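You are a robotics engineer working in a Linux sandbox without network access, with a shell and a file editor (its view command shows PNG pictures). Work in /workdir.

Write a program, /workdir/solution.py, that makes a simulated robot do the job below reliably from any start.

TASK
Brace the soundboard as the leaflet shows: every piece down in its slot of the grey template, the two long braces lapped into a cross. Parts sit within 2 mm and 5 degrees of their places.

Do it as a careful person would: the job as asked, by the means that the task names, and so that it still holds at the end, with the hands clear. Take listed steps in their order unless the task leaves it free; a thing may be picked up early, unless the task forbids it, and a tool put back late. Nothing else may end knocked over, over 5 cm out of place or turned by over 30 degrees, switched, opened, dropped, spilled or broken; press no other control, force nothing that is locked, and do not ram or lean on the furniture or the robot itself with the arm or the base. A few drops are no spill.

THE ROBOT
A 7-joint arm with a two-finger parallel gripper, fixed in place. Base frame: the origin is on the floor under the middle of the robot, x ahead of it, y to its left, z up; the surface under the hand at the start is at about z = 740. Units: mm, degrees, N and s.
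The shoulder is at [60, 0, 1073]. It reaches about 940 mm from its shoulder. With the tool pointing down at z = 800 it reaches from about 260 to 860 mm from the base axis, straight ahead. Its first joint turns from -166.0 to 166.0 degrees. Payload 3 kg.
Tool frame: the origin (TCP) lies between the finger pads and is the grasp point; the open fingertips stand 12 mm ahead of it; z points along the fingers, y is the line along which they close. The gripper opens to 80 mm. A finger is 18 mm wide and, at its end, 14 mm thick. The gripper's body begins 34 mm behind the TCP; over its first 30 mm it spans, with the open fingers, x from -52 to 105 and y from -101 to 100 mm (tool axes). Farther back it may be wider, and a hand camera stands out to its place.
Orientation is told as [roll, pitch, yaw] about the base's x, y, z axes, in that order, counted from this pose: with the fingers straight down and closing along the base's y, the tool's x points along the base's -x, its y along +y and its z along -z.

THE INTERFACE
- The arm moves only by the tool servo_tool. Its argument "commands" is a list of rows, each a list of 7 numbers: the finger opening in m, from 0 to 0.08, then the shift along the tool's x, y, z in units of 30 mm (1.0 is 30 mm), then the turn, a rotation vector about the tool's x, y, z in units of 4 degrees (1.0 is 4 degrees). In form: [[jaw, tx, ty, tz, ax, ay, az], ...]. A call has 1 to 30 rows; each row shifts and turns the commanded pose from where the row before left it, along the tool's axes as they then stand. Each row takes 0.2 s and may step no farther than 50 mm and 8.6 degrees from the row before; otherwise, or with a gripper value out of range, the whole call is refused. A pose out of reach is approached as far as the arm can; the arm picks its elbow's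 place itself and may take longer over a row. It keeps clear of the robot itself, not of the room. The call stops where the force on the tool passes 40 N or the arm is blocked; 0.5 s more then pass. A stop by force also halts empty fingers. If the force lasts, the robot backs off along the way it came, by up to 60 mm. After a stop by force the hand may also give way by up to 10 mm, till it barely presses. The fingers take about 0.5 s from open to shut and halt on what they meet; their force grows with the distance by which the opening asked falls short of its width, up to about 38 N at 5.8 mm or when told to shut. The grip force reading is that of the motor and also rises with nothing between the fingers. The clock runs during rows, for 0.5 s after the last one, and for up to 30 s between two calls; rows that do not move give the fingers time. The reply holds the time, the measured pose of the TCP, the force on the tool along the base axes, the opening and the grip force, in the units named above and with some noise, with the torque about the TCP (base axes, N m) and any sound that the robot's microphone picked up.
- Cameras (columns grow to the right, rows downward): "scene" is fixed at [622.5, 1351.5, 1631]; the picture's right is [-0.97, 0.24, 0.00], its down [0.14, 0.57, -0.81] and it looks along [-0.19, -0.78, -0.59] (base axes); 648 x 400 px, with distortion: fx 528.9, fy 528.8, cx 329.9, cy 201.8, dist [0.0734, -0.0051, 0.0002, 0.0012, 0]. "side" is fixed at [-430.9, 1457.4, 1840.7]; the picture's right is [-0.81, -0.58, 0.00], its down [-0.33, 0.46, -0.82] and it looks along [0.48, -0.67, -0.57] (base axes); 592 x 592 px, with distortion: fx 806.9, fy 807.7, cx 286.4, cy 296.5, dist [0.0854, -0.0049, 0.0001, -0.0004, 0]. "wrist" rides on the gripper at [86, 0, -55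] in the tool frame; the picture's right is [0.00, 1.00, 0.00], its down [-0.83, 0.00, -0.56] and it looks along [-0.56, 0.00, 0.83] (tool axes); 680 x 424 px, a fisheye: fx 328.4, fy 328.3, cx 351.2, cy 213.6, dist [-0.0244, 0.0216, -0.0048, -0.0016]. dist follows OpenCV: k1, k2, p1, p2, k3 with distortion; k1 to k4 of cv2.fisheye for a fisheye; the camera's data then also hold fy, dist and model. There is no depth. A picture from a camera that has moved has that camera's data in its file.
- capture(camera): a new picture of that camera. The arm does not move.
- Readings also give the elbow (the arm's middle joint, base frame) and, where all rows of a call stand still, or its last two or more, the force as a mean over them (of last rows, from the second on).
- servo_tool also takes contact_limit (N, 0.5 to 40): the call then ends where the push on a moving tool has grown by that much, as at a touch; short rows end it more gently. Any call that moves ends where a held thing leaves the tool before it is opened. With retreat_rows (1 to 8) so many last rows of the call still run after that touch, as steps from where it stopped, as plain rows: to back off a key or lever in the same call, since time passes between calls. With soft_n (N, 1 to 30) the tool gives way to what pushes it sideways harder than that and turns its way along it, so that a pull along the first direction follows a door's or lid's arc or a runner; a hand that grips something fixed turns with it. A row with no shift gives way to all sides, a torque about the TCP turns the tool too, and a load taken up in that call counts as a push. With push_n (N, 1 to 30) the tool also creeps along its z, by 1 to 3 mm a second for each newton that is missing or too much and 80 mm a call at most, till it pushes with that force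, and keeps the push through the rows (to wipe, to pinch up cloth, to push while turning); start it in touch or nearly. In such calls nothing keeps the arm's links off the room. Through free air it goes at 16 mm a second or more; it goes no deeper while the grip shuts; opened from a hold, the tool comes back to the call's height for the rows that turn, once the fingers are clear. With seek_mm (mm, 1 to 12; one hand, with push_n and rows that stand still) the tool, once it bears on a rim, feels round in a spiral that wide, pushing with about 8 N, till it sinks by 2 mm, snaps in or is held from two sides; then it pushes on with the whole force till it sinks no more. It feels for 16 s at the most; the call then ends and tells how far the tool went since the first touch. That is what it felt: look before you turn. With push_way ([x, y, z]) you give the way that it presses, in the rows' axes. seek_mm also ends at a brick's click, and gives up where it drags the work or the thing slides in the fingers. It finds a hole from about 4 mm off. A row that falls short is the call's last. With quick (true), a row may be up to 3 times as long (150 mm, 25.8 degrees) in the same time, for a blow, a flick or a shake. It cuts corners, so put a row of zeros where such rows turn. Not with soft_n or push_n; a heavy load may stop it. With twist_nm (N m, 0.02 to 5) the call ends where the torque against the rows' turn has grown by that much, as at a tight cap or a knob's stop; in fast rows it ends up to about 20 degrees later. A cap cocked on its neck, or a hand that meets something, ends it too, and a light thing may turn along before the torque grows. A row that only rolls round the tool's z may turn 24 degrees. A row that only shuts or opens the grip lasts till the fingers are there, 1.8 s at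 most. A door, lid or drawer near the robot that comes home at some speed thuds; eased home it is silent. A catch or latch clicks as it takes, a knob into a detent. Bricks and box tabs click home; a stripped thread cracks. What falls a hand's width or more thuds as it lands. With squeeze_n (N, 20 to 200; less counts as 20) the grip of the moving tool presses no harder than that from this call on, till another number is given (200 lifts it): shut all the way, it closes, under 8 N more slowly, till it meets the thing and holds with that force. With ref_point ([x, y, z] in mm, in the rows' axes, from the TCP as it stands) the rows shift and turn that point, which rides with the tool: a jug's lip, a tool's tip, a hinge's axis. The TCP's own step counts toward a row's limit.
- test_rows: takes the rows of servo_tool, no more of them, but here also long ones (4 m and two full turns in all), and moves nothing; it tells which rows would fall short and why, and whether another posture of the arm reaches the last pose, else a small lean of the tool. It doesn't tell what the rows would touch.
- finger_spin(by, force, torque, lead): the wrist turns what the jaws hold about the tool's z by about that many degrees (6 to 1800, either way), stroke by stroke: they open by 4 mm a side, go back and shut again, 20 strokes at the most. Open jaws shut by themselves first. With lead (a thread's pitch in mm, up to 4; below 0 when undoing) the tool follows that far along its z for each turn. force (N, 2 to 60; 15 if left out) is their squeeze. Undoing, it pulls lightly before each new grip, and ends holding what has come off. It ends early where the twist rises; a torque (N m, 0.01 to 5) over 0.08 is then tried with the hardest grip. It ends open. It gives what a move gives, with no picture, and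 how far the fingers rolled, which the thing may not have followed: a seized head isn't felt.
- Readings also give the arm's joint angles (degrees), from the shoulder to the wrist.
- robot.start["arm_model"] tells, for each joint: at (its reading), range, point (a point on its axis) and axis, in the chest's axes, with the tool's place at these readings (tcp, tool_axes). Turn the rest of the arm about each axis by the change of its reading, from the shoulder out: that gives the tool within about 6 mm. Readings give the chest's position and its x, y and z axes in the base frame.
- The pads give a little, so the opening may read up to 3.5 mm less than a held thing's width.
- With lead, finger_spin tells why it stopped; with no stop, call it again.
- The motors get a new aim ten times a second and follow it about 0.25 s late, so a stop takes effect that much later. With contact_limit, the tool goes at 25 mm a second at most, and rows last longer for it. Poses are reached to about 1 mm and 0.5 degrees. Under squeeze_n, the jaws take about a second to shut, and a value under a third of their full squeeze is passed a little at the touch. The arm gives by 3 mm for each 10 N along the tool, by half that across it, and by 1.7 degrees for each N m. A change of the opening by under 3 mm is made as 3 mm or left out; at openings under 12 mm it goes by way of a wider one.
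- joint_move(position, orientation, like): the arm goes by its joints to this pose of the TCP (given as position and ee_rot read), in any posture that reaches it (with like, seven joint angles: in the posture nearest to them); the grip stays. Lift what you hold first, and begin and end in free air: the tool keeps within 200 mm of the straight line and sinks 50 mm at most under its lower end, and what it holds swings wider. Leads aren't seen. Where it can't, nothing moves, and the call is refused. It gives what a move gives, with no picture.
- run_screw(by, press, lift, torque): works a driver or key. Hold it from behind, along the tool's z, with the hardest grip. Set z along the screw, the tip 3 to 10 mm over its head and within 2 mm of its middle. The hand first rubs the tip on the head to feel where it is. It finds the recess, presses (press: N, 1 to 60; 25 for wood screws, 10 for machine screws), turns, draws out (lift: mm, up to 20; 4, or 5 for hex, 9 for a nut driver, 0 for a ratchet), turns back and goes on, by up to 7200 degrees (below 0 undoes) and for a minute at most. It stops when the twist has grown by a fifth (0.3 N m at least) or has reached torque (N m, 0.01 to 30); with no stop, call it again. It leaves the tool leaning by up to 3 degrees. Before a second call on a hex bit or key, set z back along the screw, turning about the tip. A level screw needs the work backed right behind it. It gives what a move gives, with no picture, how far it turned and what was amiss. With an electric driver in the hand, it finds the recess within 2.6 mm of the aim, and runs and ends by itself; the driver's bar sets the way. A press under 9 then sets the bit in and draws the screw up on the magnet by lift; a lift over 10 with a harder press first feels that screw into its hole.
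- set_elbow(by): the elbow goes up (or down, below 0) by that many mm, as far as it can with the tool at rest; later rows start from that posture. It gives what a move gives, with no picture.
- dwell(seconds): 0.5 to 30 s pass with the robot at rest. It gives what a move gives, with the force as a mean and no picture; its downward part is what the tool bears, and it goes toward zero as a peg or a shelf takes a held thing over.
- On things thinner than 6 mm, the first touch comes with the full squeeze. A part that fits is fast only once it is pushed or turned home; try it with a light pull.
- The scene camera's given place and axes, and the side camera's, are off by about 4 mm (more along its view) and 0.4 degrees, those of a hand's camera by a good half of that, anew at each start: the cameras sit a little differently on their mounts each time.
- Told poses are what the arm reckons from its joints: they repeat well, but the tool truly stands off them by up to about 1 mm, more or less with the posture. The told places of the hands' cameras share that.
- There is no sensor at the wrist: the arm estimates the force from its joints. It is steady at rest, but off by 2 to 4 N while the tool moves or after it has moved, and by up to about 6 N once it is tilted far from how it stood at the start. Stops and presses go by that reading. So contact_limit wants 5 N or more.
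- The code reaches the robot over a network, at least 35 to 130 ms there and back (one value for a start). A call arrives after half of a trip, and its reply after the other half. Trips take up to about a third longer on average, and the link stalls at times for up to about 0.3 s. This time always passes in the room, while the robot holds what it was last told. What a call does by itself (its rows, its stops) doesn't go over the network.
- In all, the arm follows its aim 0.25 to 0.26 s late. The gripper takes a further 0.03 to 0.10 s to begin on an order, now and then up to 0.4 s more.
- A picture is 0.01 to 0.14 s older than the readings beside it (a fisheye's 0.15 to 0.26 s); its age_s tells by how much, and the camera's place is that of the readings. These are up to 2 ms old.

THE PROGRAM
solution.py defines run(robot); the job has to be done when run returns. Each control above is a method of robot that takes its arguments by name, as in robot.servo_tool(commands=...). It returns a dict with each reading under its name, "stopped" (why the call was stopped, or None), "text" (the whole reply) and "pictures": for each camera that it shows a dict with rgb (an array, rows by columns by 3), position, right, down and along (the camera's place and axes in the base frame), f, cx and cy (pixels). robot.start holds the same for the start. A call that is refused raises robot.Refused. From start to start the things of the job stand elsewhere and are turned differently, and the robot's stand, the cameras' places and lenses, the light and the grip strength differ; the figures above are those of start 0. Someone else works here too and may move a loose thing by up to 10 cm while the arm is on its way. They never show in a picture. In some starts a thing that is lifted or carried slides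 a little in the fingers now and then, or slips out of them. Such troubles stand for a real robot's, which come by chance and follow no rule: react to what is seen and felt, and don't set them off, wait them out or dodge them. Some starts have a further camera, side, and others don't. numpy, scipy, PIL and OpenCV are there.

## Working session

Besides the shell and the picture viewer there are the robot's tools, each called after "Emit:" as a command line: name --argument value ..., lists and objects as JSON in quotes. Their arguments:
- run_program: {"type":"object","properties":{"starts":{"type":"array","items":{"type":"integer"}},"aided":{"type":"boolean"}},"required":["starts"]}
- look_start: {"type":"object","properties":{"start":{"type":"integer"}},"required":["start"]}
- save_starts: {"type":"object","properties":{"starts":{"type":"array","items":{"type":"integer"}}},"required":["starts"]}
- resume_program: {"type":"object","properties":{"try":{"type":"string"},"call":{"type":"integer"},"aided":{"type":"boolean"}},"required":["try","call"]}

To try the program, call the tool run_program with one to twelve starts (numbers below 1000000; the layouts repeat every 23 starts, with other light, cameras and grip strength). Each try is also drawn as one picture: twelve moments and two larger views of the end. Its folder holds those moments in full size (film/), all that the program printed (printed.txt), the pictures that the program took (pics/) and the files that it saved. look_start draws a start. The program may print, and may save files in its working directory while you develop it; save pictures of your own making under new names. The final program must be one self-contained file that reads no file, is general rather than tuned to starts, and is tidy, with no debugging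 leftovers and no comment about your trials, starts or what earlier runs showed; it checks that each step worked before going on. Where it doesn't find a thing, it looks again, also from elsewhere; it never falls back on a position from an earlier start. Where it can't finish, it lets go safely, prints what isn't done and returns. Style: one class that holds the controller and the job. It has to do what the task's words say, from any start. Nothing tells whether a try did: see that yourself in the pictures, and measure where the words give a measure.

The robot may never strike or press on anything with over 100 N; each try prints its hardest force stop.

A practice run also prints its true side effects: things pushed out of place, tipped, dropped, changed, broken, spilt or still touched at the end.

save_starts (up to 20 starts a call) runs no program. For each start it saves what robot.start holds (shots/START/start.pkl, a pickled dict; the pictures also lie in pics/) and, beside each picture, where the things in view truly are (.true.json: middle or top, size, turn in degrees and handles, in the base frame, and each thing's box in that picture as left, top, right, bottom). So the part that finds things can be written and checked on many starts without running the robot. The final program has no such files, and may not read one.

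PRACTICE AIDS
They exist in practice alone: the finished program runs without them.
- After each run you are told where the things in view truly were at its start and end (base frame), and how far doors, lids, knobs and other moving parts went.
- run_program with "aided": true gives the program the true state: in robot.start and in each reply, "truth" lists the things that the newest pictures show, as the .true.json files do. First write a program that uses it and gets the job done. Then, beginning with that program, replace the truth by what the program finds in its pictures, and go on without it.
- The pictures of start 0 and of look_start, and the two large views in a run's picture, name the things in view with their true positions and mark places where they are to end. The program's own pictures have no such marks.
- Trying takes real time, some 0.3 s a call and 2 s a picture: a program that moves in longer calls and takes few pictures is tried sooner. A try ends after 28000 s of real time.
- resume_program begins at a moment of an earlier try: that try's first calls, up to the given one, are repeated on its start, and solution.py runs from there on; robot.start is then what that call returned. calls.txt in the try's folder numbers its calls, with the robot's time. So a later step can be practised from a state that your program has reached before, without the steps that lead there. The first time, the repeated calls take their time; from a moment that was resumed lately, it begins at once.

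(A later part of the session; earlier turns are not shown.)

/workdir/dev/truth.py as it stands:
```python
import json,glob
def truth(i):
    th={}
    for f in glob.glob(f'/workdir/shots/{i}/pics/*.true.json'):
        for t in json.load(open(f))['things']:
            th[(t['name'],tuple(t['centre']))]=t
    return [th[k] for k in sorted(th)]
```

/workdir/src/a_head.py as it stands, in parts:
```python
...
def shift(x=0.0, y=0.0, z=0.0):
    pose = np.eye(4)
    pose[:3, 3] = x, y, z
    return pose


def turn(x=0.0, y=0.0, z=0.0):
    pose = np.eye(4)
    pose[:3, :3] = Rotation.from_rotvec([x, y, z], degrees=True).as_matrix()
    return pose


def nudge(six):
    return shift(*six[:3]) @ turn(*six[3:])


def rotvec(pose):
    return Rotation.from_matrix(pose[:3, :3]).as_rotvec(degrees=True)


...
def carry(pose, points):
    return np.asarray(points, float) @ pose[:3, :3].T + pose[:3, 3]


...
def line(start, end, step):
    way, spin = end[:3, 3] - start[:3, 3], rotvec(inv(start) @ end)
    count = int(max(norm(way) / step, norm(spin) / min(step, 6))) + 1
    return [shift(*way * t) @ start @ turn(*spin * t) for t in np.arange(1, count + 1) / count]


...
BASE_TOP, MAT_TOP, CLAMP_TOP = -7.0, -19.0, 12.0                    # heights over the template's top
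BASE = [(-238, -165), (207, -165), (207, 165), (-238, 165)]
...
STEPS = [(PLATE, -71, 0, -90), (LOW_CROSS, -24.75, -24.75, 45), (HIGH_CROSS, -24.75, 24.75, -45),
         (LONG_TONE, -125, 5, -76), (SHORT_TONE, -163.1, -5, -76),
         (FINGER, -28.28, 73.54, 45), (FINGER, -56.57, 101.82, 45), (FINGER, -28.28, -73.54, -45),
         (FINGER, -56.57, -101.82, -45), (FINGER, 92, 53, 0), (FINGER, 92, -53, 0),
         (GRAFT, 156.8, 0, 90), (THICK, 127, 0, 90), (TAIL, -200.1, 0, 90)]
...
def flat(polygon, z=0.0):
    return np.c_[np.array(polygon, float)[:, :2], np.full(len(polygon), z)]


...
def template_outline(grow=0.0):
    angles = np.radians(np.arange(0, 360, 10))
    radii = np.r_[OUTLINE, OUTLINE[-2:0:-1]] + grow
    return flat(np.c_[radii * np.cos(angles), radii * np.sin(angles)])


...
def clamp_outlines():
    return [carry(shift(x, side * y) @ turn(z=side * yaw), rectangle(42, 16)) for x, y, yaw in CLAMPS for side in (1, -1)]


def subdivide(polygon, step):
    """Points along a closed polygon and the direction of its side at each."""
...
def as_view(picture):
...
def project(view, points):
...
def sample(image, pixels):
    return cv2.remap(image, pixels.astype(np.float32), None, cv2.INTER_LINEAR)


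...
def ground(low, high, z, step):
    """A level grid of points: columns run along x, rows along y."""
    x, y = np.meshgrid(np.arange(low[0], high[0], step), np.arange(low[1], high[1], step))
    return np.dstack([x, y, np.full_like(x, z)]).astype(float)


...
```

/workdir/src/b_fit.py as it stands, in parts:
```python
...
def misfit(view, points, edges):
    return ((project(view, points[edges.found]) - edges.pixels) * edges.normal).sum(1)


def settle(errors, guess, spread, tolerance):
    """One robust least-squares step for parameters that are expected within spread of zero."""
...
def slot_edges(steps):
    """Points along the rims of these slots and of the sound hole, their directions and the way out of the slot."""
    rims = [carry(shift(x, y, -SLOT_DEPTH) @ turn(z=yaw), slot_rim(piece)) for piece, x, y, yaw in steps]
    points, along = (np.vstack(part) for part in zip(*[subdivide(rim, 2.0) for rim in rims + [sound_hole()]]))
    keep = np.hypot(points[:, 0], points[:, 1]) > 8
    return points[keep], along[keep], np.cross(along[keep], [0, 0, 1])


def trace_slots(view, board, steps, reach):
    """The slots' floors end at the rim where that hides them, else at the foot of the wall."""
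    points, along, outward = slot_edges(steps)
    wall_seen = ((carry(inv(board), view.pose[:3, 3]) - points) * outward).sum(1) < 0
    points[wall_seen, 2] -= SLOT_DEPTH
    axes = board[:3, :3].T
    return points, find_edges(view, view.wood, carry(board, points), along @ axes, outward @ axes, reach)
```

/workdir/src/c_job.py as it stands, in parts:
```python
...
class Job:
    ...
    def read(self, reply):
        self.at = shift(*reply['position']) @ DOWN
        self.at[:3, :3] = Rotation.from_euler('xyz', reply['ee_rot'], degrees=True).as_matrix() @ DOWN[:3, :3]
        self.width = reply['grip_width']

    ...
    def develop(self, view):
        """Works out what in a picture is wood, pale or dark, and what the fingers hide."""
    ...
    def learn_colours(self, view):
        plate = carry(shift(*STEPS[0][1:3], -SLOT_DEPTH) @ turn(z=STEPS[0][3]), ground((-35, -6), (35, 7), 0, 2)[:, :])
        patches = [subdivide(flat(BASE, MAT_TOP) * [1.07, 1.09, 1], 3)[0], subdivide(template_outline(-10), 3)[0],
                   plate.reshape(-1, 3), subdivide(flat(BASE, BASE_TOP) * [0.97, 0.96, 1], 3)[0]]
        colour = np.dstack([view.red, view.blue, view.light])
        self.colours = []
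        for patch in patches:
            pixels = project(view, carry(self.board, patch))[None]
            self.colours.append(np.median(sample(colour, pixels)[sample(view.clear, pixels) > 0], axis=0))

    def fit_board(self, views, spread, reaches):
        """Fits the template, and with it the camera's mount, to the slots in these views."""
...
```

Emit:
run_program --starts '[0,2,14,8,5,19]' --aided true

```text
start 0: the program ran to its end; ended at 56 s after 35 calls; force stops 0; side effects: none; picture: runs/009_start0/film.png
truly, at the start (base frame, mm): top-notched cross brace middle [398.0, 506.0, 748.0], turned -2.0 degrees; bottom-notched cross brace middle [424.0, -21.0, 748.0], turned -2.0 degrees; thick cross bar middle [503.0, -60.0, 748.0], turned 1.0 degrees; long tone bar middle [413.0, 570.0, 747.0], turned 6.0 degrees; short tone bar middle [259.0, 585.0, 747.0], turned -53.0 degrees; finger brace middle [356.0, 607.0, 746.0], turned -177.0 degrees; finger brace middle [598.0, 509.0, 746.0], turned -43.0 degrees; finger brace middle [319.0, 719.0, 746.0], turned -143.0 degrees; finger brace middle [401.0, -245.0, 746.0], turned 103.0 degrees; finger brace middle [496.0, -285.0, 746.0], turned -173.0 degrees; finger brace middle [500.0, -228.0, 746.0], turned 120.0 degrees; flat neck graft middle [308.0, -133.0, 744.0], turned -151.0 degrees; tail block middle [482.0, 654.0, 755.0], turned -92.0 degrees; dark bridge plate middle [505.0, -145.0, 753.0], turned -110.0 degrees
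truly, at the end (base frame, mm): top-notched cross brace middle [398.0, 506.0, 748.0], turned -2.0 degrees; bottom-notched cross brace middle [424.0, -21.0, 748.0], turned -2.0 degrees; thick cross bar middle [503.0, -60.0, 748.0], turned 1.0 degrees; long tone bar middle [413.0, 570.0, 747.0], turned 6.0 degrees; short tone bar middle [259.0, 585.0, 747.0], turned -53.0 degrees; finger brace middle [356.0, 607.0, 746.0], turned -177.0 degrees; finger brace middle [598.0, 509.0, 746.0], turned -43.0 degrees; finger brace middle [319.0, 719.0, 746.0], turned -143.0 degrees; finger brace middle [401.0, -245.0, 746.0], turned 103.0 degrees; finger brace middle [496.0, -285.0, 746.0], turned -173.0 degrees; finger brace middle [500.0, -228.0, 746.0], turned 120.0 degrees; flat neck graft middle [308.0, -133.0, 744.0], turned -151.0 degrees; tail block middle [482.0, 654.0, 755.0], turned -92.0 degrees; dark bridge plate middle [505.0, -145.0, 753.0], turned -110.0 degrees; bracing leaflet middle [752.0, 176.0, 873.0], turned -91.0 degrees; wooden rest middle [505.0, -145.0, 745.0], turned -20.0 degrees
[405.92 214.2  757.2 ] -90.08064562589378 [array([-0.16, -0.18,  4.83], dtype=float32), array([-0.02,  0.05,  5.05], dtype=float32), array([ 0.03, -0.14,  5.51], dtype=float32), array([ 0.15, -0.2 ,  5.15], dtype=float32)]
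no 0
0.7451408604498799 [404.96 213.89 756.5 ] -90.16039380194026 [ 2.3  -1.91 -0.69] [ 0.13 -0.12 -0.07]
2 760.2 [-1.4, -0.5, 7.3]
0 760.2 [-2.8, -1.3, 12.9]
-2 760.2 [-3.9, -2.3, 18.5]
-3 760.2 [-4.8, -2.6, 21.4]

start 2: the program ran to its end; ended at 59 s after 37 calls; force stops 0; side effects: none; picture: runs/009_start2/film.png
truly, at the start (base frame, mm): top-notched cross brace middle [247.0, 463.0, 748.0], turned 48.0 degrees; bottom-notched cross brace middle [718.0, 269.0, 748.0], turned -53.0 degrees; thick cross bar middle [788.0, -102.0, 748.0], turned 20.0 degrees; long tone bar middle [276.0, 662.0, 747.0], turned -155.0 degrees; short tone bar middle [21.0, 505.0, 747.0], turned -98.0 degrees; finger brace middle [142.0, 567.0, 746.0], turned 24.0 degrees; finger brace middle [216.0, 509.0, 746.0], turned 50.0 degrees; finger brace middle [159.0, 330.0, 746.0], turned -129.0 degrees; finger brace middle [616.0, 46.0, 746.0], turned -108.0 degrees; finger brace middle [519.0, -66.0, 746.0], turned 150.0 degrees; finger brace middle [757.0, 98.0, 746.0], turned 100.0 degrees; flat neck graft middle [665.0, 124.0, 744.0], turned 53.0 degrees; tail block middle [202.0, 704.0, 755.0], turned -139.0 degrees; dark bridge plate middle [757.0, 7.0, 753.0], turned -38.0 degrees; bracing leaflet middle [731.0, 481.0, 873.0], turned -43.0 degrees
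truly, at the end (base frame, mm): top-notched cross brace middle [247.0, 463.0, 748.0], turned 48.0 degrees; bottom-notched cross brace middle [718.0, 269.0, 748.0], turned -53.0 degrees; thick cross bar middle [788.0, -102.0, 748.0], turned 20.0 degrees; long tone bar middle [276.0, 662.0, 747.0], turned -155.0 degrees; short tone bar middle [21.0, 505.0, 747.0], turned -98.0 degrees; finger brace middle [142.0, 567.0, 746.0], turned 24.0 degrees; finger brace middle [216.0, 509.0, 746.0], turned 50.0 degrees; finger brace middle [159.0, 330.0, 746.0], turned -129.0 degrees; finger brace middle [616.0, 46.0, 746.0], turned -108.0 degrees; finger brace middle [519.0, -66.0, 746.0], turned 150.0 degrees; finger brace middle [757.0, 98.0, 746.0], turned 100.0 degrees; flat neck graft middle [665.0, 124.0, 744.0], turned 53.0 degrees; tail block middle [202.0, 704.0, 755.0], turned -139.0 degrees; dark bridge plate middle [757.0, 7.0, 753.0], turned -38.0 degrees; bracing leaflet middle [731.0, 481.0, 873.0], turned -43.0 degrees; wooden rest middle [757.0, 7.0, 745.0], turned 52.0 degrees
[452.21 256.61 767.14] -45.198520037265695 [array([ 0.07, -0.26,  4.64], dtype=float32), array([-0.  ,  0.  ,  4.78], dtype=float32), array([ 0.12, -0.26,  5.36], dtype=float32), array([ 0.19, -0.29,  4.88], dtype=float32)]
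0.5017915309446254 [453.23 261.82 765.23] -44.42455419943986 [1.5  1.52 1.86] [-0.25  0.29 -0.76]
2 766.7 [1.7, -0.3, 1.1]
0 764.5 [0.9, -1.3, 1.2]
-2 762.5 [0.4, -1.2, 1.5]
-3 761.7 [0.0, -0.5, 1.7]

start 14: the program ran to its end; ended at 60 s after 37 calls; force stops 0; side effects: none; picture: runs/009_start14/film.png
truly, at the start (base frame, mm): top-notched cross brace middle [291.0, 449.0, 748.0], turned 43.0 degrees; bottom-notched cross brace middle [707.0, 108.0, 748.0], turned 43.0 degrees; thick cross bar middle [820.0, 136.0, 748.0], turned 44.0 degrees; long tone bar middle [420.0, 521.0, 747.0], turned -139.0 degrees; short tone bar middle [337.0, 644.0, 747.0], turned 83.0 degrees; finger brace middle [284.0, 232.0, 746.0], turned -133.0 degrees; finger brace middle [153.0, 469.0, 746.0], turned -68.0 degrees; finger brace middle [199.0, 434.0, 746.0], turned 18.0 degrees; finger brace middle [849.0, 17.0, 746.0], turned -65.0 degrees; finger brace middle [727.0, 40.0, 746.0], turned -85.0 degrees; finger brace middle [603.0, -65.0, 746.0], turned 140.0 degrees; flat neck graft middle [683.0, -76.0, 744.0], turned 150.0 degrees; tail block middle [227.0, 615.0, 755.0], turned -168.0 degrees; dark bridge plate middle [938.0, 72.0, 753.0], turned -45.0 degrees
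truly, at the end (base frame, mm): top-notched cross brace middle [291.0, 449.0, 748.0], turned 43.0 degrees; bottom-notched cross brace middle [707.0, 108.0, 748.0], turned 43.0 degrees; thick cross bar middle [820.0, 136.0, 748.0], turned 44.0 degrees; long tone bar middle [420.0, 521.0, 747.0], turned -139.0 degrees; short tone bar middle [337.0, 644.0, 747.0], turned 83.0 degrees; finger brace middle [284.0, 232.0, 746.0], turned -133.0 degrees; finger brace middle [153.0, 469.0, 746.0], turned -68.0 degrees; finger brace middle [199.0, 434.0, 746.0], turned 18.0 degrees; finger brace middle [849.0, 17.0, 746.0], turned -65.0 degrees; finger brace middle [727.0, 40.0, 746.0], turned -85.0 degrees; finger brace middle [603.0, -65.0, 746.0], turned 140.0 degrees; flat neck graft middle [683.0, -76.0, 744.0], turned 150.0 degrees; tail block middle [227.0, 615.0, 755.0], turned -168.0 degrees; dark bridge plate middle [938.0, 72.0, 753.0], turned -45.0 degrees; bracing leaflet middle [797.0, 480.0, 873.0], turned -44.0 degrees
[521.7  261.49 765.4 ] -45.1781307759692 [array([ 0.  , -0.25,  4.7 ], dtype=float32), array([0.  , 0.02, 4.92], dtype=float32), array([ 0.08, -0.23,  5.43], dtype=float32), array([ 0.18, -0.27,  5.02], dtype=float32)]
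0.617332035053554 [522.88 261.89 763.12] -44.80488056112221 [-2.52  2.01  1.11] [ 0.54  0.44 -0.15]
2 764.8 [-0.6, 0.8, -1.6]
0 763.0 [-0.7, 1.2, -1.3]
-2 760.7 [-0.6, 0.4, -1.3]
-3 759.9 [-0.1, 0.8, -1.4]

start 8: the program ran to its end; ended at 58 s after 37 calls; force stops 0; side effects: none; picture: runs/009_start8/film.png
truly, at the start (base frame, mm): top-notched cross brace middle [682.0, 358.0, 748.0], turned -157.0 degrees; bottom-notched cross brace middle [342.0, -387.0, 748.0], turned -87.0 degrees; thick cross bar middle [514.0, -307.0, 748.0], turned 164.0 degrees; long tone bar middle [396.0, 511.0, 747.0], turned -8.0 degrees; short tone bar middle [756.0, 500.0, 747.0], turned 125.0 degrees; finger brace middle [502.0, 358.0, 746.0], turned 82.0 degrees; finger brace middle [436.0, 435.0, 746.0], turned 118.0 degrees; finger brace middle [349.0, 346.0, 746.0], turned -100.0 degrees; finger brace middle [501.0, -484.0, 746.0], turned 175.0 degrees; finger brace middle [696.0, -412.0, 746.0], turned 54.0 degrees; finger brace middle [419.0, -398.0, 746.0], turned -152.0 degrees; flat neck graft middle [658.0, -232.0, 744.0], turned 165.0 degrees; tail block middle [427.0, 319.0, 755.0], turned -63.0 degrees; dark bridge plate middle [586.0, -400.0, 753.0], turned -75.0 degrees
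truly, at the end (base frame, mm): top-notched cross brace middle [682.0, 358.0, 748.0], turned -157.0 degrees; bottom-notched cross brace middle [342.0, -387.0, 748.0], turned -87.0 degrees; thick cross bar middle [514.0, -307.0, 748.0], turned 164.0 degrees; long tone bar middle [396.0, 511.0, 747.0], turned -8.0 degrees; short tone bar middle [756.0, 500.0, 747.0], turned 125.0 degrees; finger brace middle [502.0, 358.0, 746.0], turned 82.0 degrees; finger brace middle [436.0, 435.0, 746.0], turned 118.0 degrees; finger brace middle [349.0, 346.0, 746.0], turned -100.0 degrees; finger brace middle [501.0, -484.0, 746.0], turned 175.0 degrees; finger brace middle [696.0, -412.0, 746.0], turned 54.0 degrees; finger brace middle [419.0, -398.0, 746.0], turned -152.0 degrees; flat neck graft middle [658.0, -232.0, 744.0], turned 165.0 degrees; tail block middle [427.0, 319.0, 755.0], turned -63.0 degrees; dark bridge plate middle [586.0, -400.0, 753.0], turned -75.0 degrees; bracing leaflet middle [848.0, -74.0, 873.0], turned -90.0 degrees
[504.59   7.82 762.36] -90.10392221038528 [array([-0.08, -0.18,  4.41], dtype=float32), array([-0.06,  0.08,  4.5 ], dtype=float32), array([ 0.07, -0.2 ,  5.08], dtype=float32), array([ 0.14, -0.21,  4.65], dtype=float32)]
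0.7824370991613222 [505.01  15.33 762.23] -89.72771727761854 [3.45 0.71 0.11] [-0.    0.63 -0.17]
2 763.7 [0.0, 0.3, -2.1]
0 761.8 [0.4, 0.1, -2.2]
-2 760.3 [0.2, 0.5, -0.4]
-3 760.3 [0.1, 0.3, 0.7]

start 5: the program ran to its end; ended at 60 s after 37 calls; force stops 0; side effects: none; picture: runs/009_start5/film.png
truly, at the start (base frame, mm): top-notched cross brace middle [416.0, 491.0, 748.0], turned 42.0 degrees; bottom-notched cross brace middle [782.0, 105.0, 748.0], turned 47.0 degrees; thick cross bar middle [852.0, 122.0, 748.0], turned 49.0 degrees; long tone bar middle [530.0, 551.0, 747.0], turned -140.0 degrees; short tone bar middle [524.0, 670.0, 747.0], turned -1.0 degrees; finger brace middle [372.0, 528.0, 746.0], turned -9.0 degrees; finger brace middle [215.0, 480.0, 746.0], turned -7.0 degrees; finger brace middle [296.0, 459.0, 746.0], turned 42.0 degrees; finger brace middle [814.0, -117.0, 746.0], turned 119.0 degrees; finger brace middle [760.0, -105.0, 746.0], turned -45.0 degrees; finger brace middle [749.0, -28.0, 746.0], turned 114.0 degrees; flat neck graft middle [911.0, 67.0, 744.0], turned 65.0 degrees; tail block middle [407.0, 580.0, 755.0], turned 11.0 degrees; dark bridge plate middle [919.0, -54.0, 753.0], turned -43.0 degrees
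truly, at the end (base frame, mm): top-notched cross brace middle [416.0, 491.0, 748.0], turned 42.0 degrees; bottom-notched cross brace middle [782.0, 105.0, 748.0], turned 47.0 degrees; thick cross bar middle [852.0, 122.0, 748.0], turned 49.0 degrees; long tone bar middle [530.0, 551.0, 747.0], turned -140.0 degrees; short tone bar middle [524.0, 670.0, 747.0], turned -1.0 degrees; finger brace middle [372.0, 528.0, 746.0], turned -9.0 degrees; finger brace middle [215.0, 480.0, 746.0], turned -7.0 degrees; finger brace middle [296.0, 459.0, 746.0], turned 42.0 degrees; finger brace middle [814.0, -117.0, 746.0], turned 119.0 degrees; finger brace middle [760.0, -105.0, 746.0], turned -45.0 degrees; finger brace middle [749.0, -28.0, 746.0], turned 114.0 degrees; flat neck graft middle [911.0, 67.0, 744.0], turned 65.0 degrees; tail block middle [407.0, 580.0, 755.0], turned 11.0 degrees; dark bridge plate middle [919.0, -54.0, 753.0], turned -43.0 degrees; bracing leaflet middle [888.0, 484.0, 873.0], turned -40.0 degrees
[592.44 260.53 760.78] -44.72822325276407 [array([-0.09, -0.27,  4.68], dtype=float32), array([-0.01, -0.01,  4.89], dtype=float32), array([ 0.11, -0.28,  5.42], dtype=float32), array([ 0.17, -0.3 ,  5.02], dtype=float32)]
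0.6572265625 [593.48 261.94 759.47] -44.78858691378798 [-0.61  0.92  0.54] [0.18 0.29 0.28]
2 762.0 [2.7, -1.4, 0.3]
0 759.9 [1.4, -0.6, 0.7]
-2 759.8 [0.1, -1.7, 4.9]
-3 759.8 [-0.9, -2.3, 7.6]

start 19: the program ran to its end; ended at 58 s after 37 calls; force stops 0; side effects: none; picture: runs/009_start19/film.png
truly, at the start (base frame, mm): top-notched cross brace middle [278.0, 518.0, 748.0], turned -151.0 degrees; bottom-notched cross brace middle [687.0, 124.0, 748.0], turned 56.0 degrees; thick cross bar middle [746.0, 328.0, 748.0], turned -45.0 degrees; long tone bar middle [362.0, 680.0, 747.0], turned 121.0 degrees; short tone bar middle [188.0, 708.0, 747.0], turned 62.0 degrees; finger brace middle [247.0, 590.0, 746.0], turned -163.0 degrees; finger brace middle [105.0, 482.0, 746.0], turned 177.0 degrees; finger brace middle [166.0, 550.0, 746.0], turned -73.0 degrees; finger brace middle [848.0, 50.0, 746.0], turned -66.0 degrees; finger brace middle [558.0, -2.0, 746.0], turned 38.0 degrees; finger brace middle [674.0, -10.0, 746.0], turned 120.0 degrees; flat neck graft middle [781.0, -70.0, 744.0], turned -21.0 degrees; tail block middle [426.0, 702.0, 755.0], turned 107.0 degrees; dark bridge plate middle [914.0, 109.0, 753.0], turned -17.0 degrees
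truly, at the end (base frame, mm): top-notched cross brace middle [278.0, 518.0, 748.0], turned -151.0 degrees; bottom-notched cross brace middle [687.0, 124.0, 748.0], turned 56.0 degrees; thick cross bar middle [746.0, 328.0, 748.0], turned -45.0 degrees; long tone bar middle [362.0, 680.0, 747.0], turned 121.0 degrees; short tone bar middle [188.0, 708.0, 747.0], turned 62.0 degrees; finger brace middle [247.0, 590.0, 746.0], turned -163.0 degrees; finger brace middle [105.0, 482.0, 746.0], turned 177.0 degrees; finger brace middle [166.0, 550.0, 746.0], turned -73.0 degrees; finger brace middle [848.0, 50.0, 746.0], turned -66.0 degrees; finger brace middle [558.0, -2.0, 746.0], turned 38.0 degrees; finger brace middle [674.0, -10.0, 746.0], turned 120.0 degrees; flat neck graft middle [781.0, -70.0, 744.0], turned -21.0 degrees; tail block middle [426.0, 702.0, 755.0], turned 107.0 degrees; dark bridge plate middle [914.0, 109.0, 753.0], turned -17.0 degrees; bracing leaflet middle [709.0, 569.0, 873.0], turned -46.0 degrees
[486.31 292.93 764.63] -44.99566537958461 [array([-0.01, -0.26,  4.49], dtype=float32), array([0.04, 0.  , 4.68], dtype=float32), array([ 0.15, -0.27,  5.22], dtype=float32), array([ 0.22, -0.29,  4.81], dtype=float32)]
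0.6093418259023354 [487.78 296.96 764.04] -45.37613705520463 [1.87 3.58 2.26] [ 0.23 -0.14  0.29]
2 766.5 [-0.1, -0.6, 1.2]
0 764.5 [0.0, -0.7, 0.9]
-2 762.3 [0.4, -1.5, 0.1]
-3 761.5 [-0.1, -1.6, 1.0]
```

```bash
cd /workdir; ls runs
```

```text
003_start4
004_start4
005_start4
006_start4
007_start4
008_start4
009_start0
009_start14
009_start19
009_start2
009_start5
009_start8
```

```bash
cd /workdir; cat > dev/lib.py <<'E'
import sys,pickle,time,glob,json
exec(''.join(open(f).read() for f in sorted(glob.glob('/workdir/src/[a-y]_*.py'))))
np.set_printoptions(suppress=True, linewidth=200, precision=2)
class Dummy:
    def __init__(s,start): s.start=start
def load(run):
    start,log=pickle.load(open(glob.glob(f'/workdir/runs/{run}/log.pkl')[0],'rb')); j=Job(Dummy(start)); views=[]; truths=[]
    for n,(name,kw,r) in enumerate(log):
        if 'position' in r and 'ee_rot' in r: j.read(r)
        if name=='capture':
            p=dict(r['pictures']['wrist']); p['rgb']=cv2.imdecode(p['rgb'],1); v=as_view(p); v.tool,v.width,v.n,v.truth=j.at,j.width,n+1,r.get('truth'); views.append(j.develop(v))
    return j,views,log
def dots(im,px,col,k=1):
    for p in px:
        x,y=int(round((p[0]+.5)*k-.5)),int(round((p[1]+.5)*k-.5))
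        if 0<=x<im.shape[1] and 0<=y<im.shape[0]: im[y,x]=col
def sheet(ims,n,name='a'):
    ims=list(ims)
    while len(ims)%n: ims.append(0*ims[0])
    cv2.imwrite(f'/workdir/view/{name}.png',np.vstack([np.hstack(ims[i:i+n]) for i in range(0,len(ims),n)])[...,::-1])
def grey(m,lo=-.3,hi=1.3): return np.dstack([np.clip((m-lo)/(hi-lo)*255,0,255).astype(np.uint8)]*3)
E
cat > dev/t2.py <<'E'
exec(open('dev/lib.py').read())
ims=[]
for run,b in (('009_start2',(452.5,262,759.5,-45)),('009_start0',(405,214,759.5,-90))):
    j,V,log=load(run); v=V[1]; j.board=shift(*b[:3])@turn(z=b[3]); j.learn_colours(v); j.develop(v); print(j.colours)
    im=v.lens['rgb'].copy()
    for P in (subdivide(flat(BASE,BASE_TOP),3)[0],subdivide(flat(BASE, MAT_TOP) * [1.07, 1.09, 1],3)[0],subdivide(template_outline(),3)[0],slot_edges(STEPS)[0],*[subdivide(c+[0,0,11],2)[0] for c in clamp_outlines()]): dots(im,project(v,carry(j.board,P)),(255,0,0))
    ims+=[im,grey(v.wood*v.clear)]
sheet(ims,2)
E
python3 dev/t2.py
```

```text
[array([ 0.04, -0.27,  4.53], dtype=float32), array([-0.  , -0.  ,  4.77], dtype=float32), array([ 0.12, -0.26,  5.36], dtype=float32), array([ 0.19, -0.28,  4.87], dtype=float32)]
[array([-0.17, -0.18,  4.83], dtype=float32), array([-0.02,  0.05,  5.05], dtype=float32), array([ 0.03, -0.14,  5.51], dtype=float32), array([ 0.15, -0.2 ,  5.16], dtype=float32)]
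```

View /workdir/view/a.png

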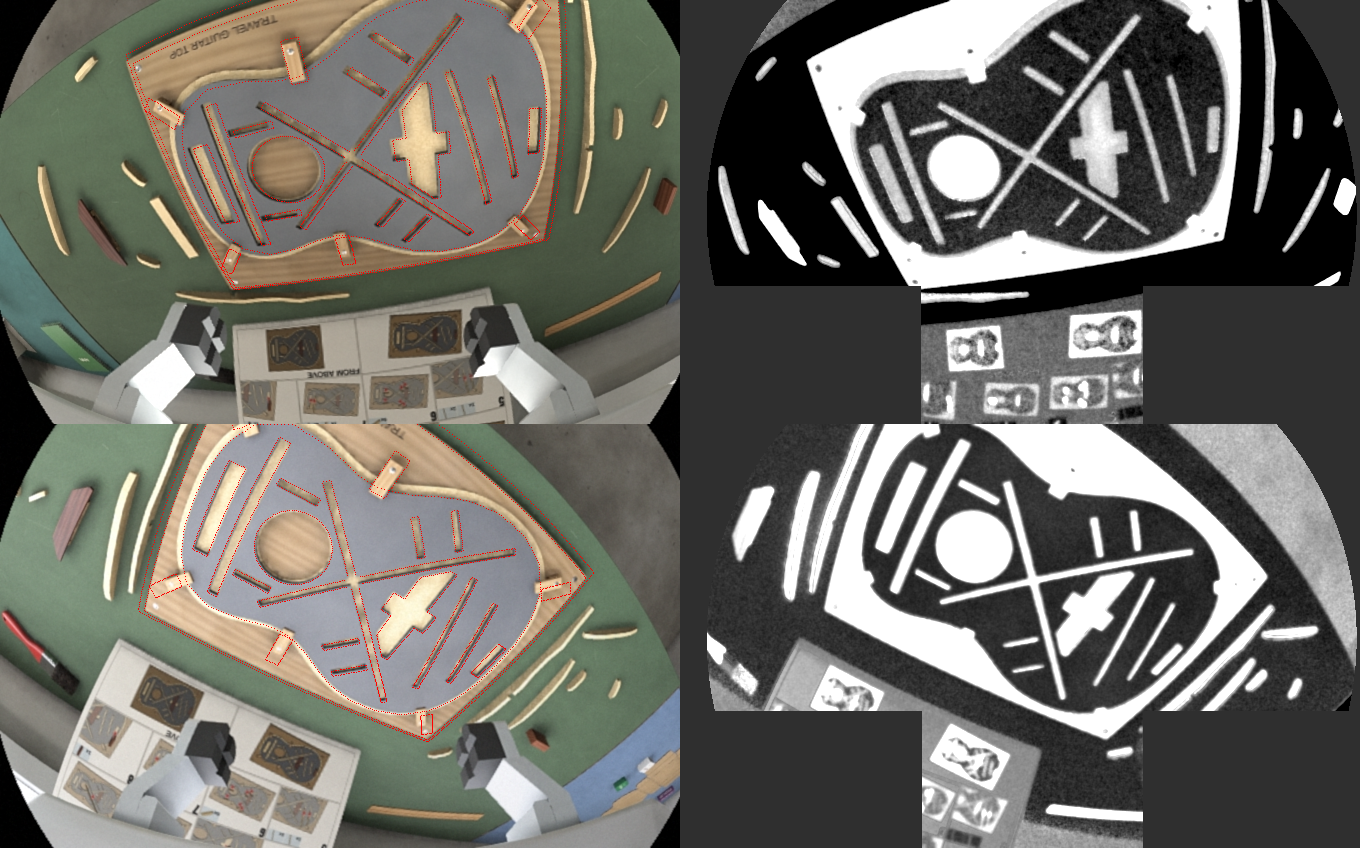

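```bash
cd /workdir; cat > dev/t3.py <<'E'
exec(open('dev/lib.py').read())
ims=[]
for run,b in (('009_start2',(452.5,262,759.5,-45)),('009_start0',(405,214,759.5,-90)),('009_start14',(523,262,759.5,-45)),('009_start8',(505,15,759.5,-90)),('009_start5',(593.5,262,759.5,-45)),('009_start19',(488,297,759.5,-45))):
    j,V,log=load(run); v=V[1]; j.board=shift(*b[:3])@turn(z=b[3])
    s=.75; g=ground((-250,-175),(220,175),0,s); im=sample(v.lens['rgb'],project(v,carry(j.board,g)))
    for P in (subdivide(template_outline(),3)[0],slot_edges(STEPS)[0]): dots(im,(P[:,:2]+[250,175])/s,(255,0,0))
    ims.append(im)
sheet(ims,2)
E
python3 dev/t3.py
```

```text
(no output)
```

View /workdir/view/a.png

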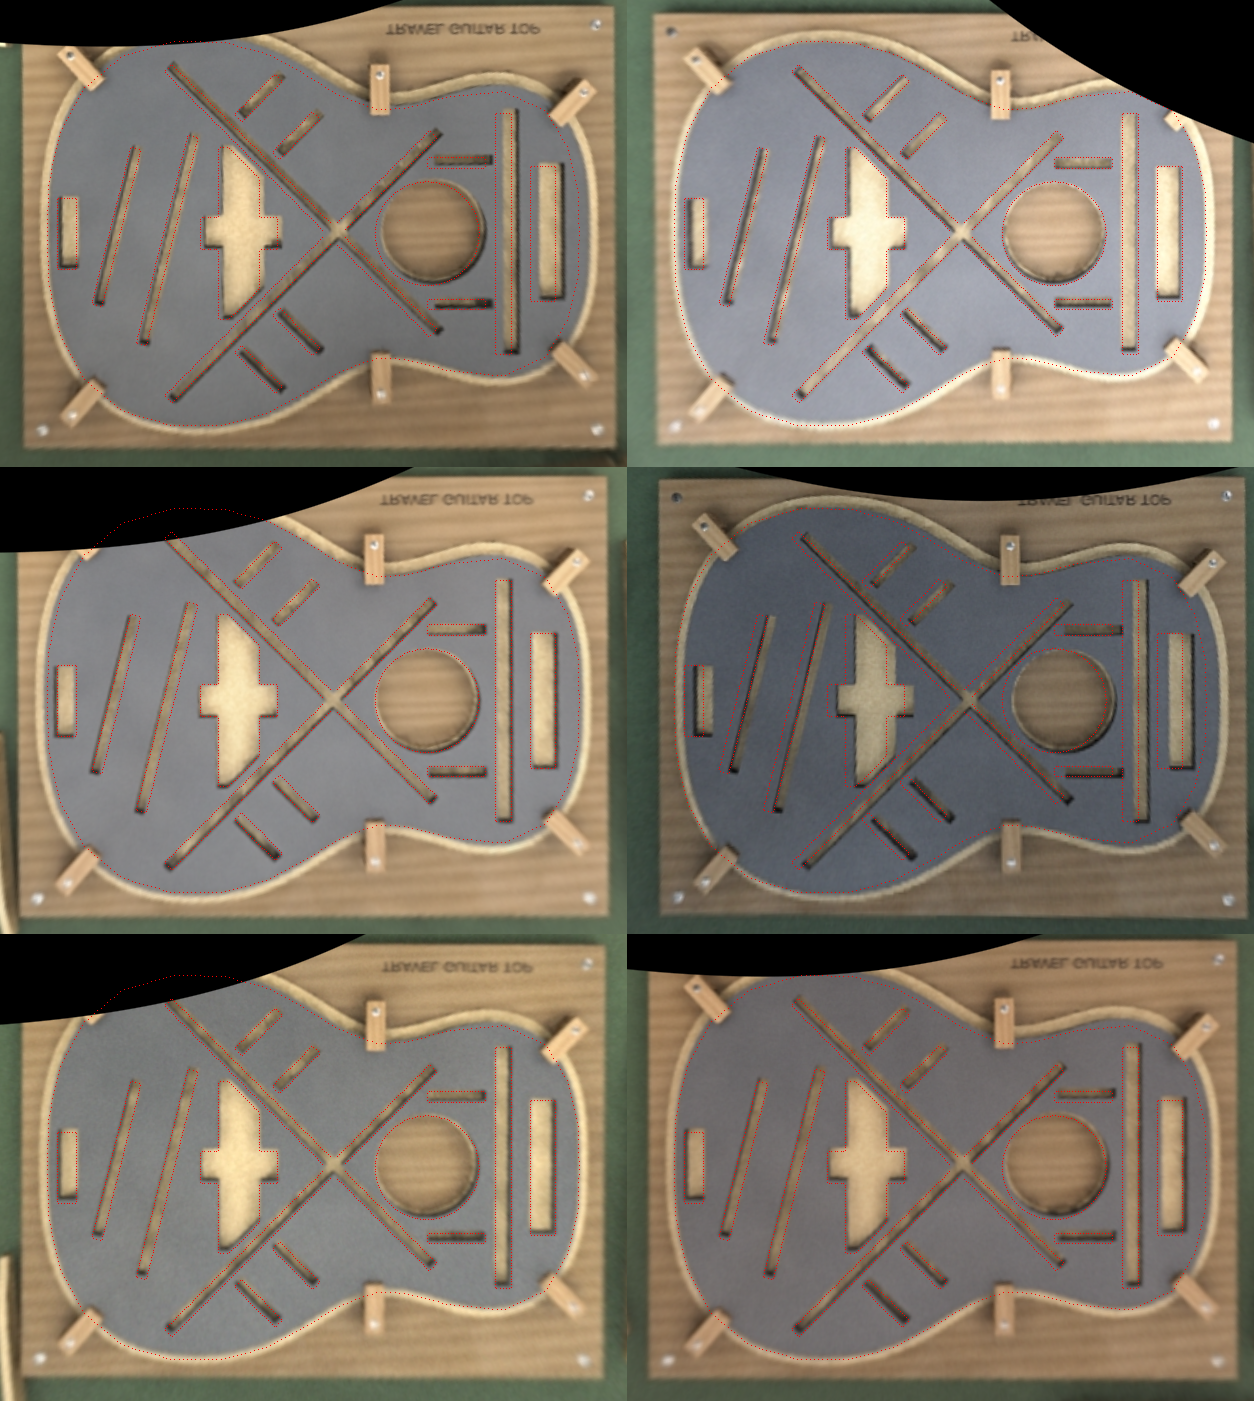

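```bash
cd /workdir; cat > dev/t4.py <<'E'
exec(open('dev/lib.py').read())
from truth import truth
import collections
print(collections.Counter((t['name'],tuple(t['size'])) for i in range(40) for t in truth(i)))
for run,b in (('009_start2',(452.5,262,759.5,-45)),('009_start0',(405,214,759.5,-90)),('009_start14',(523,262,759.5,-45)),('009_start8',(505,15,759.5,-90)),('009_start5',(593.5,262,759.5,-45)),('009_start19',(488,297,759.5,-45))):
    j,V,log=load(run); print(run,[V[1].lens[k] for k in ('f','fy','cx','cy','dist')],[v.lens.get('age_s') for v in V][:4], carry(inv(V[1].tool),V[1].told[:3,3]))
E
python3 dev/t4.py; python3 -c "
import pickle
for i in range(0,40,3):
    p=pickle.load(open(f'/workdir/shots/{i}/start.pkl','rb'))['pictures']['wrist']; print(i,{k:v for k,v in p.items() if k in ('f','fy','cx','cy','dist')},p['rgb'].shape)"
```

```text
Counter({('finger brace', (42.0, 7.0, 12.0)): 240, ('bottom-notched cross brace', (280.0, 7.0, 16.0)): 40, ('dark bridge plate', (30.0, 128.0, 4.0)): 40, ('flat neck graft', (100.0, 18.0, 8.0)): 40, ('long tone bar', (160.0, 7.0, 14.0)): 40, ('short tone bar', (120.0, 7.0, 14.0)): 40, ('tail block', (52.0, 14.0, 30.0)): 40, ('thick cross bar', (180.0, 11.0, 17.0)): 40, ('top-notched cross brace', (280.0, 7.0, 16.0)): 40, ('bracing leaflet', (420.0, 193.0, 265.0)): 8, ('wooden rest', (78.0, 24.0, 11.0)): 5})
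009_start2 [328.4, 328.3, 351.2, 213.6, array([-0.02,  0.02, -0.  , -0.  ])] [0.164, 0.172, 0.166, 0.181] [ 85.56  -0.09 -54.3 ]
009_start0 [328.4, 328.3, 351.2, 213.6, array([-0.02,  0.02, -0.  , -0.  ])] [0.19, 0.207, 0.206, 0.207] [ 85.57  -0.35 -54.5 ]
009_start14 [328.4, 328.3, 351.2, 213.6, array([-0.02,  0.02, -0.  , -0.  ])] [0.199, 0.192, 0.184, 0.185] [ 85.68   0.23 -54.2 ]
009_start8 [328.4, 328.3, 351.2, 213.6, array([-0.02,  0.02, -0.  , -0.  ])] [0.25, 0.226, 0.225, 0.249] [ 85.51   0.09 -54.4 ]
009_start5 [328.4, 328.3, 351.2, 213.6, array([-0.02,  0.02, -0.  , -0.  ])] [0.169, 0.178, 0.2, 0.195] [ 85.7    0.12 -54.15]
009_start19 [328.4, 328.3, 351.2, 213.6, array([-0.02,  0.02, -0.  , -0.  ])] [0.227, 0.25, 0.243, 0.239] [ 85.56  -0.31 -54.35]
0 {'f': 328.4, 'cx': 351.2, 'cy': 213.6, 'fy': 328.3, 'dist': array([-0.0244,  0.0216, -0.0048, -0.0016])} (424, 680, 3)
3 {'f': 328.4, 'cx': 351.2, 'cy': 213.6, 'fy': 328.3, 'dist': array([-0.0244,  0.0216, -0.0048, -0.0016])} (424, 680, 3)
6 {'f': 328.4, 'cx': 351.2, 'cy': 213.6, 'fy': 328.3, 'dist': array([-0.0244,  0.0216, -0.0048, -0.0016])} (424, 680, 3)
9 {'f': 328.4, 'cx': 351.2, 'cy': 213.6, 'fy': 328.3, 'dist': array([-0.0244,  0.0216, -0.0048, -0.0016])} (424, 680, 3)
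12 {'f': 328.4, 'cx': 351.2, 'cy': 213.6, 'fy': 328.3, 'dist': array([-0.0244,  0.0216, -0.0048, -0.0016])} (424, 680, 3)
15 {'f': 328.4, 'cx': 351.2, 'cy': 213.6, 'fy': 328.3, 'dist': array([-0.0244,  0.0216, -0.0048, -0.0016])} (424, 680, 3)
18 {'f': 328.4, 'cx': 351.2, 'cy': 213.6, 'fy': 328.3, 'dist': array([-0.0244,  0.0216, -0.0048, -0.0016])} (424, 680, 3)
21 {'f': 328.4, 'cx': 351.2, 'cy': 213.6, 'fy': 328.3, 'dist': array([-0.0244,  0.0216, -0.0048, -0.0016])} (424, 680, 3)
24 {'f': 328.4, 'cx': 351.2, 'cy': 213.6, 'fy': 328.3, 'dist': array([-0.0244,  0.0216, -0.0048, -0.0016])} (424, 680, 3)
27 {'f': 328.4, 'cx': 351.2, 'cy': 213.6, 'fy': 328.3, 'dist': array([-0.0244,  0.0216, -0.0048, -0.0016])} (424, 680, 3)
30 {'f': 328.4, 'cx': 351.2, 'cy': 213.6, 'fy': 328.3, 'dist': array([-0.0244,  0.0216, -0.0048, -0.0016])} (424, 680, 3)
33 {'f': 328.4, 'cx': 351.2, 'cy': 213.6, 'fy': 328.3, 'dist': array([-0.0244,  0.0216, -0.0048, -0.0016])} (424, 680, 3)
36 {'f': 328.4, 'cx': 351.2, 'cy': 213.6, 'fy': 328.3, 'dist': array([-0.0244,  0.0216, -0.0048, -0.0016])} (424, 680, 3)
39 {'f': 328.4, 'cx': 351.2, 'cy': 213.6, 'fy': 328.3, 'dist': array([-0.0244,  0.0216, -0.0048, -0.0016])} (424, 680, 3)
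```

```bash
cd /workdir; python3 - <<'E'
import re
s=open('src/c_job.py').read()
s=s.replace("* [1.07, 1.09, 1], 3)","* [1.1, 1.13, 1], 3)").replace("ground((-35, -6), (35, 7), 0, 2)[:, :]","ground((-35, -6), (35, 7), 0, 2)")
open('src/c_job.py','w').write(s)
E
cat > dev/t5.py <<'E'
exec(open('dev/lib.py').read())
for run,b in (('009_start2',(452.5,257,759.5,-45)),('009_start0',(405,214,759.5,-90)),('009_start14',(523,262,759.5,-45)),('009_start8',(505,8,759.5,-90)),('009_start5',(593.5,262,759.5,-45)),('009_start19',(488,295,759.5,-45))):
    j,V,log=load(run); j.board=shift(*b[:3])@turn(z=b[3]); j.learn_colours(V[1]); V=[j.develop(v) for v in V[1:]]
    print(run,np.array(j.colours)[0],j.fit_board(V[:1],[9,9,9,3]+[1e-3]*6,(5,4,3,2)),j.board[:3,3])
    for free in (1e-3,8):
      board=j.board; x=np.zeros(14); U=V[:1]+V[10:]; L=dict(U[0].lens)
      def setx(x):
        B=board@shift(*x[:3])@turn(z=x[3])
        for v in U: v.pose=v.told@nudge(x[4:10]); v.lens=dict(L,f=L['f']+x[10],fy=L['fy']+x[10],cx=L['cx']+x[11],cy=L['cy']+x[12],dist=L['dist']+[x[13]/300,0,0,0])
        return B
      for reach in (12,10,8,6,5,4,3,2,2):
        B=setx(x); tr=[trace_slots(v,B,STEPS,reach) for v in U]
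        def err(x):
            B=setx(x); return np.concatenate([misfit(e.view,carry(B,p),e) for p,e in tr])
        x=settle(err,x,[9,9,9,3,3,3,3,.5,.5,.5]+[free]*4,.4*reach)
      r=err(x); print('  ',setx(x)[:3,3],x[4:],'med',np.median(abs(r)).round(3),len(r),[np.median(abs(misfit(e.view,carry(setx(x),p),e))).round(2).item() for p,e in tr]); setx(x*0)
E
python3 dev/t5.py
```

```text
009_start2 [-0.14 -0.25  4.47] 0.9422645739910314 [452.48 257.05 765.66]
   [452.78 261.82 765.01] [ 1.19  2.32  1.34 -0.01  0.48 -0.26  0.    0.   -0.   -0.  ] med 0.408 7602 [0.32, 0.36, 0.4, 0.6, 0.5]
   [452.79 261.84 763.7 ] [ 0.89  2.17  0.8  -0.05  0.81 -0.24  2.98  1.39  1.27 -0.53] med 0.398 7568 [0.3, 0.44, 0.39, 0.51, 0.47]
009_start0 [-0.17 -0.19  4.84] 0.9736547085201793 [405.92 214.2  757.2 ]
   [404.76 213.92 758.21] [ 3.82 -1.92 -1.87 -0.26 -0.61  0.2   0.    0.   -0.    0.  ] med 0.39 6101 [0.25, 0.33, 0.65, 0.55]
   [404.79 213.9  757.29] [ 3.82 -2.46 -1.85 -0.25 -0.28  0.12  1.04  1.8  -0.02 -0.06] med 0.38 6103 [0.22, 0.33, 0.69, 0.55]
009_start14 [-0.14 -0.22  4.66] 0.97576099210823 [521.76 261.69 764.52]
   [522.83 261.83 764.25] [-2.14  1.19  0.06  0.05  0.31 -0.15  0.    0.   -0.   -0.  ] med 0.495 7735 [0.37, 0.45, 0.57, 0.78, 0.56]
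   [522.83 261.86 762.48] [-2.42  0.64  0.01  0.12  0.68 -0.22  2.88  1.58  0.34 -1.69] med 0.441 7703 [0.28, 0.46, 0.52, 0.66, 0.51]
009_start8 [-0.21 -0.16  4.33] 0.9473094170403588 [504.58   7.8  762.45]
   [505.08  15.31 762.21] [ 2.99  0.74  0.21  0.04  0.78 -0.24  0.   -0.   -0.   -0.  ] med 0.314 7486 [0.22, 0.4, 0.34, 0.41, 0.3]
   [505.09  15.32 762.19] [ 2.89  0.74  0.09  0.03  0.7  -0.23  0.64 -0.6   0.07 -1.08] med 0.32 7494 [0.23, 0.42, 0.34, 0.41, 0.3]
009_start5 [-0.15 -0.25  4.69] 0.937007874015748 [592.46 260.55 760.69]
   [593.68 261.84 761.38] [ 0.1   0.65 -0.17 -0.18  0.02  0.27  0.    0.    0.   -0.  ] med 0.489 7492 [0.33, 0.49, 0.53, 0.61, 0.64]
   [593.46 261.87 759.09] [ 0.24  0.22 -0.6  -0.38  0.41  0.29  2.8   2.14  2.09 -0.78] med 0.447 7472 [0.28, 0.48, 0.44, 0.64, 0.61]
009_start19 [-0.11 -0.24  4.47] 0.9204035874439462 [486.34 293.06 764.07]
   [487.77 297.04 763.42] [ 0.94  2.98  2.09  0.09  0.17  0.17 -0.   -0.   -0.   -0.  ] med 0.543 7399 [0.38, 0.64, 0.44, 0.72, 0.76]
   [487.83 297.04 763.47] [ 0.78  2.96  1.87  0.17  0.17  0.24  1.32 -0.21 -0.44 -2.08] med 0.486 7303 [0.3, 0.56, 0.4, 0.68, 0.73]
```

```bash
cd /workdir; cat > dev/t6.py <<'E'
exec(open('dev/lib.py').read())
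ims=[]
for run,b in (('009_start2',(452.8,261.8,765,-45)),('009_start8',(505,15.3,762,-90)),('009_start19',(487.8,297,764,-45))):
    j,V,log=load(run); j.board=shift(*b[:3])@turn(z=b[3]); j.learn_colours(V[1]); V=[j.develop(v) for v in V[1:]]
    print(run)
    for v in V[:1]+V[10:]:
      x=np.zeros(6)
      for reach in (12,10,8,6,5,4,3,2,2):
        p,e=trace_slots(v,j.board@nudge(x),STEPS,reach)
        err=lambda x:misfit(v,carry(j.board@nudge(x),p),e)
        x=settle(err,x,[9,9,9,3,3,3],.4*reach)
      r=err(x); w=p[e.found,2]<-1; print('  ',x,np.median(abs(r)).round(2),'rim',np.median(r[~w]).round(2),'foot',np.median(r[w]).round(2),len(r), log[v.n-2][2]['ee_rot'], rotvec(inv(v.tool)@v.told))
      if run[-1]=='2' and len(ims)<4:
        im=v.lens['rgb'].copy()
        for q,n,d in zip(e.pixels,e.normal,r): cv2.line(im,tuple(np.round(q).astype(int).tolist()),tuple(np.round(q-n*d*8).astype(int).tolist()),(255,0,0) if d>0 else (0,255,255),1)
        ims.append(im)
sheet(ims,2)
E
python3 dev/t6.py
```

```text
009_start2
   [ 3.1  -3.78  1.26  0.09 -0.4  -0.28] 0.29 rim -0.42 foot -0.21 1754 [0.1, 0.2, 33.6] [-26.82 -26.87  87.02]
   [-2.74 -2.85  0.09  0.09 -0.33 -0.01] 0.36 rim -0.23 foot -0.39 1486 [0.3, 0.1, -45.3] [-26.89 -26.76  87.06]
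   [ 2.57 -3.37  0.3   0.02 -0.06 -0.25] 0.34 rim -0.16 foot -0.64 1607 [-0.1, -0.1, 44.9] [-26.83 -26.82  87.08]
   [ 2.56  2.49 -0.41  0.29 -0.34 -0.25] 0.41 rim -0.2 foot -0.68 1143 [0.2, -0.1, 134.8] [-26.78 -26.76  87.04]
   [-2.48  2.92 -0.14  0.01  0.42 -0.32] 0.39 rim -0.23 foot -0.46 1559 [-0.2, -0.1, -135.2] [-26.88 -26.73  87.05]
009_start8
   [ 7.21 -0.54  0.68  0.11 -0.65 -0.22] 0.23 rim -0.22 foot -0.2 1760 [0.1, 0.0, 0.8] [-26.78 -26.73  87.13]
   [-0.82 -5.44  0.22 -0.33 -0.07 -0.01] 0.25 rim -0.06 foot -0.32 1468 [0.1, 0.0, -90.1] [-26.77 -26.82  87.05]
   [ 5.21 -1.3   0.33  0.11 -0.41 -0.31] 0.25 rim -0.14 foot -0.29 1590 [0.0, 0.1, -0.1] [-26.88 -26.79  87.12]
   [ 0.88  5.47  0.19  0.59 -0.19 -0.37] 0.29 rim -0.17 foot -0.37 1093 [0.0, -0.1, 89.9] [-26.81 -26.84  87.06]
   [-5.41  0.86  0.22  0.1   0.48 -0.29] 0.24 rim -0.1 foot -0.27 1577 [0.0, 0.0, 179.8] [-26.84 -26.86  87.11]
009_start19
   [ 1.63 -3.84  0.06  0.09 -0.32 -0.04] 0.29 rim -0.44 foot -0.19 1761 [0.0, -0.1, 35.1] [-26.8  -26.68  86.92]
   [-3.63 -1.62 -0.61 -0.22 -0.61  0.17] 0.38 rim -0.45 foot -0.22 1359 [-0.1, 0.0, -45.1] [-26.77 -26.86  86.97]
   [ 1.52 -3.17 -0.02  0.18 -0.11 -0.02] 0.34 rim -1.16 foot -0.09 1510 [0.1, 0.0, 44.9] [-26.8  -26.69  86.96]
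   [ 3.01  1.63 -1.05  0.12 -0.41 -0.27] 0.52 rim -0.32 foot -0.72 1107 [0.2, -0.2, 134.8] [-26.91 -26.72  87.04]
   [-1.57  3.24 -1.04 -0.38  0.36 -0.37] 0.52 rim -0.36 foot -0.58 1485 [0.0, -0.1, -135.1] [-26.86 -26.83  86.97]
```

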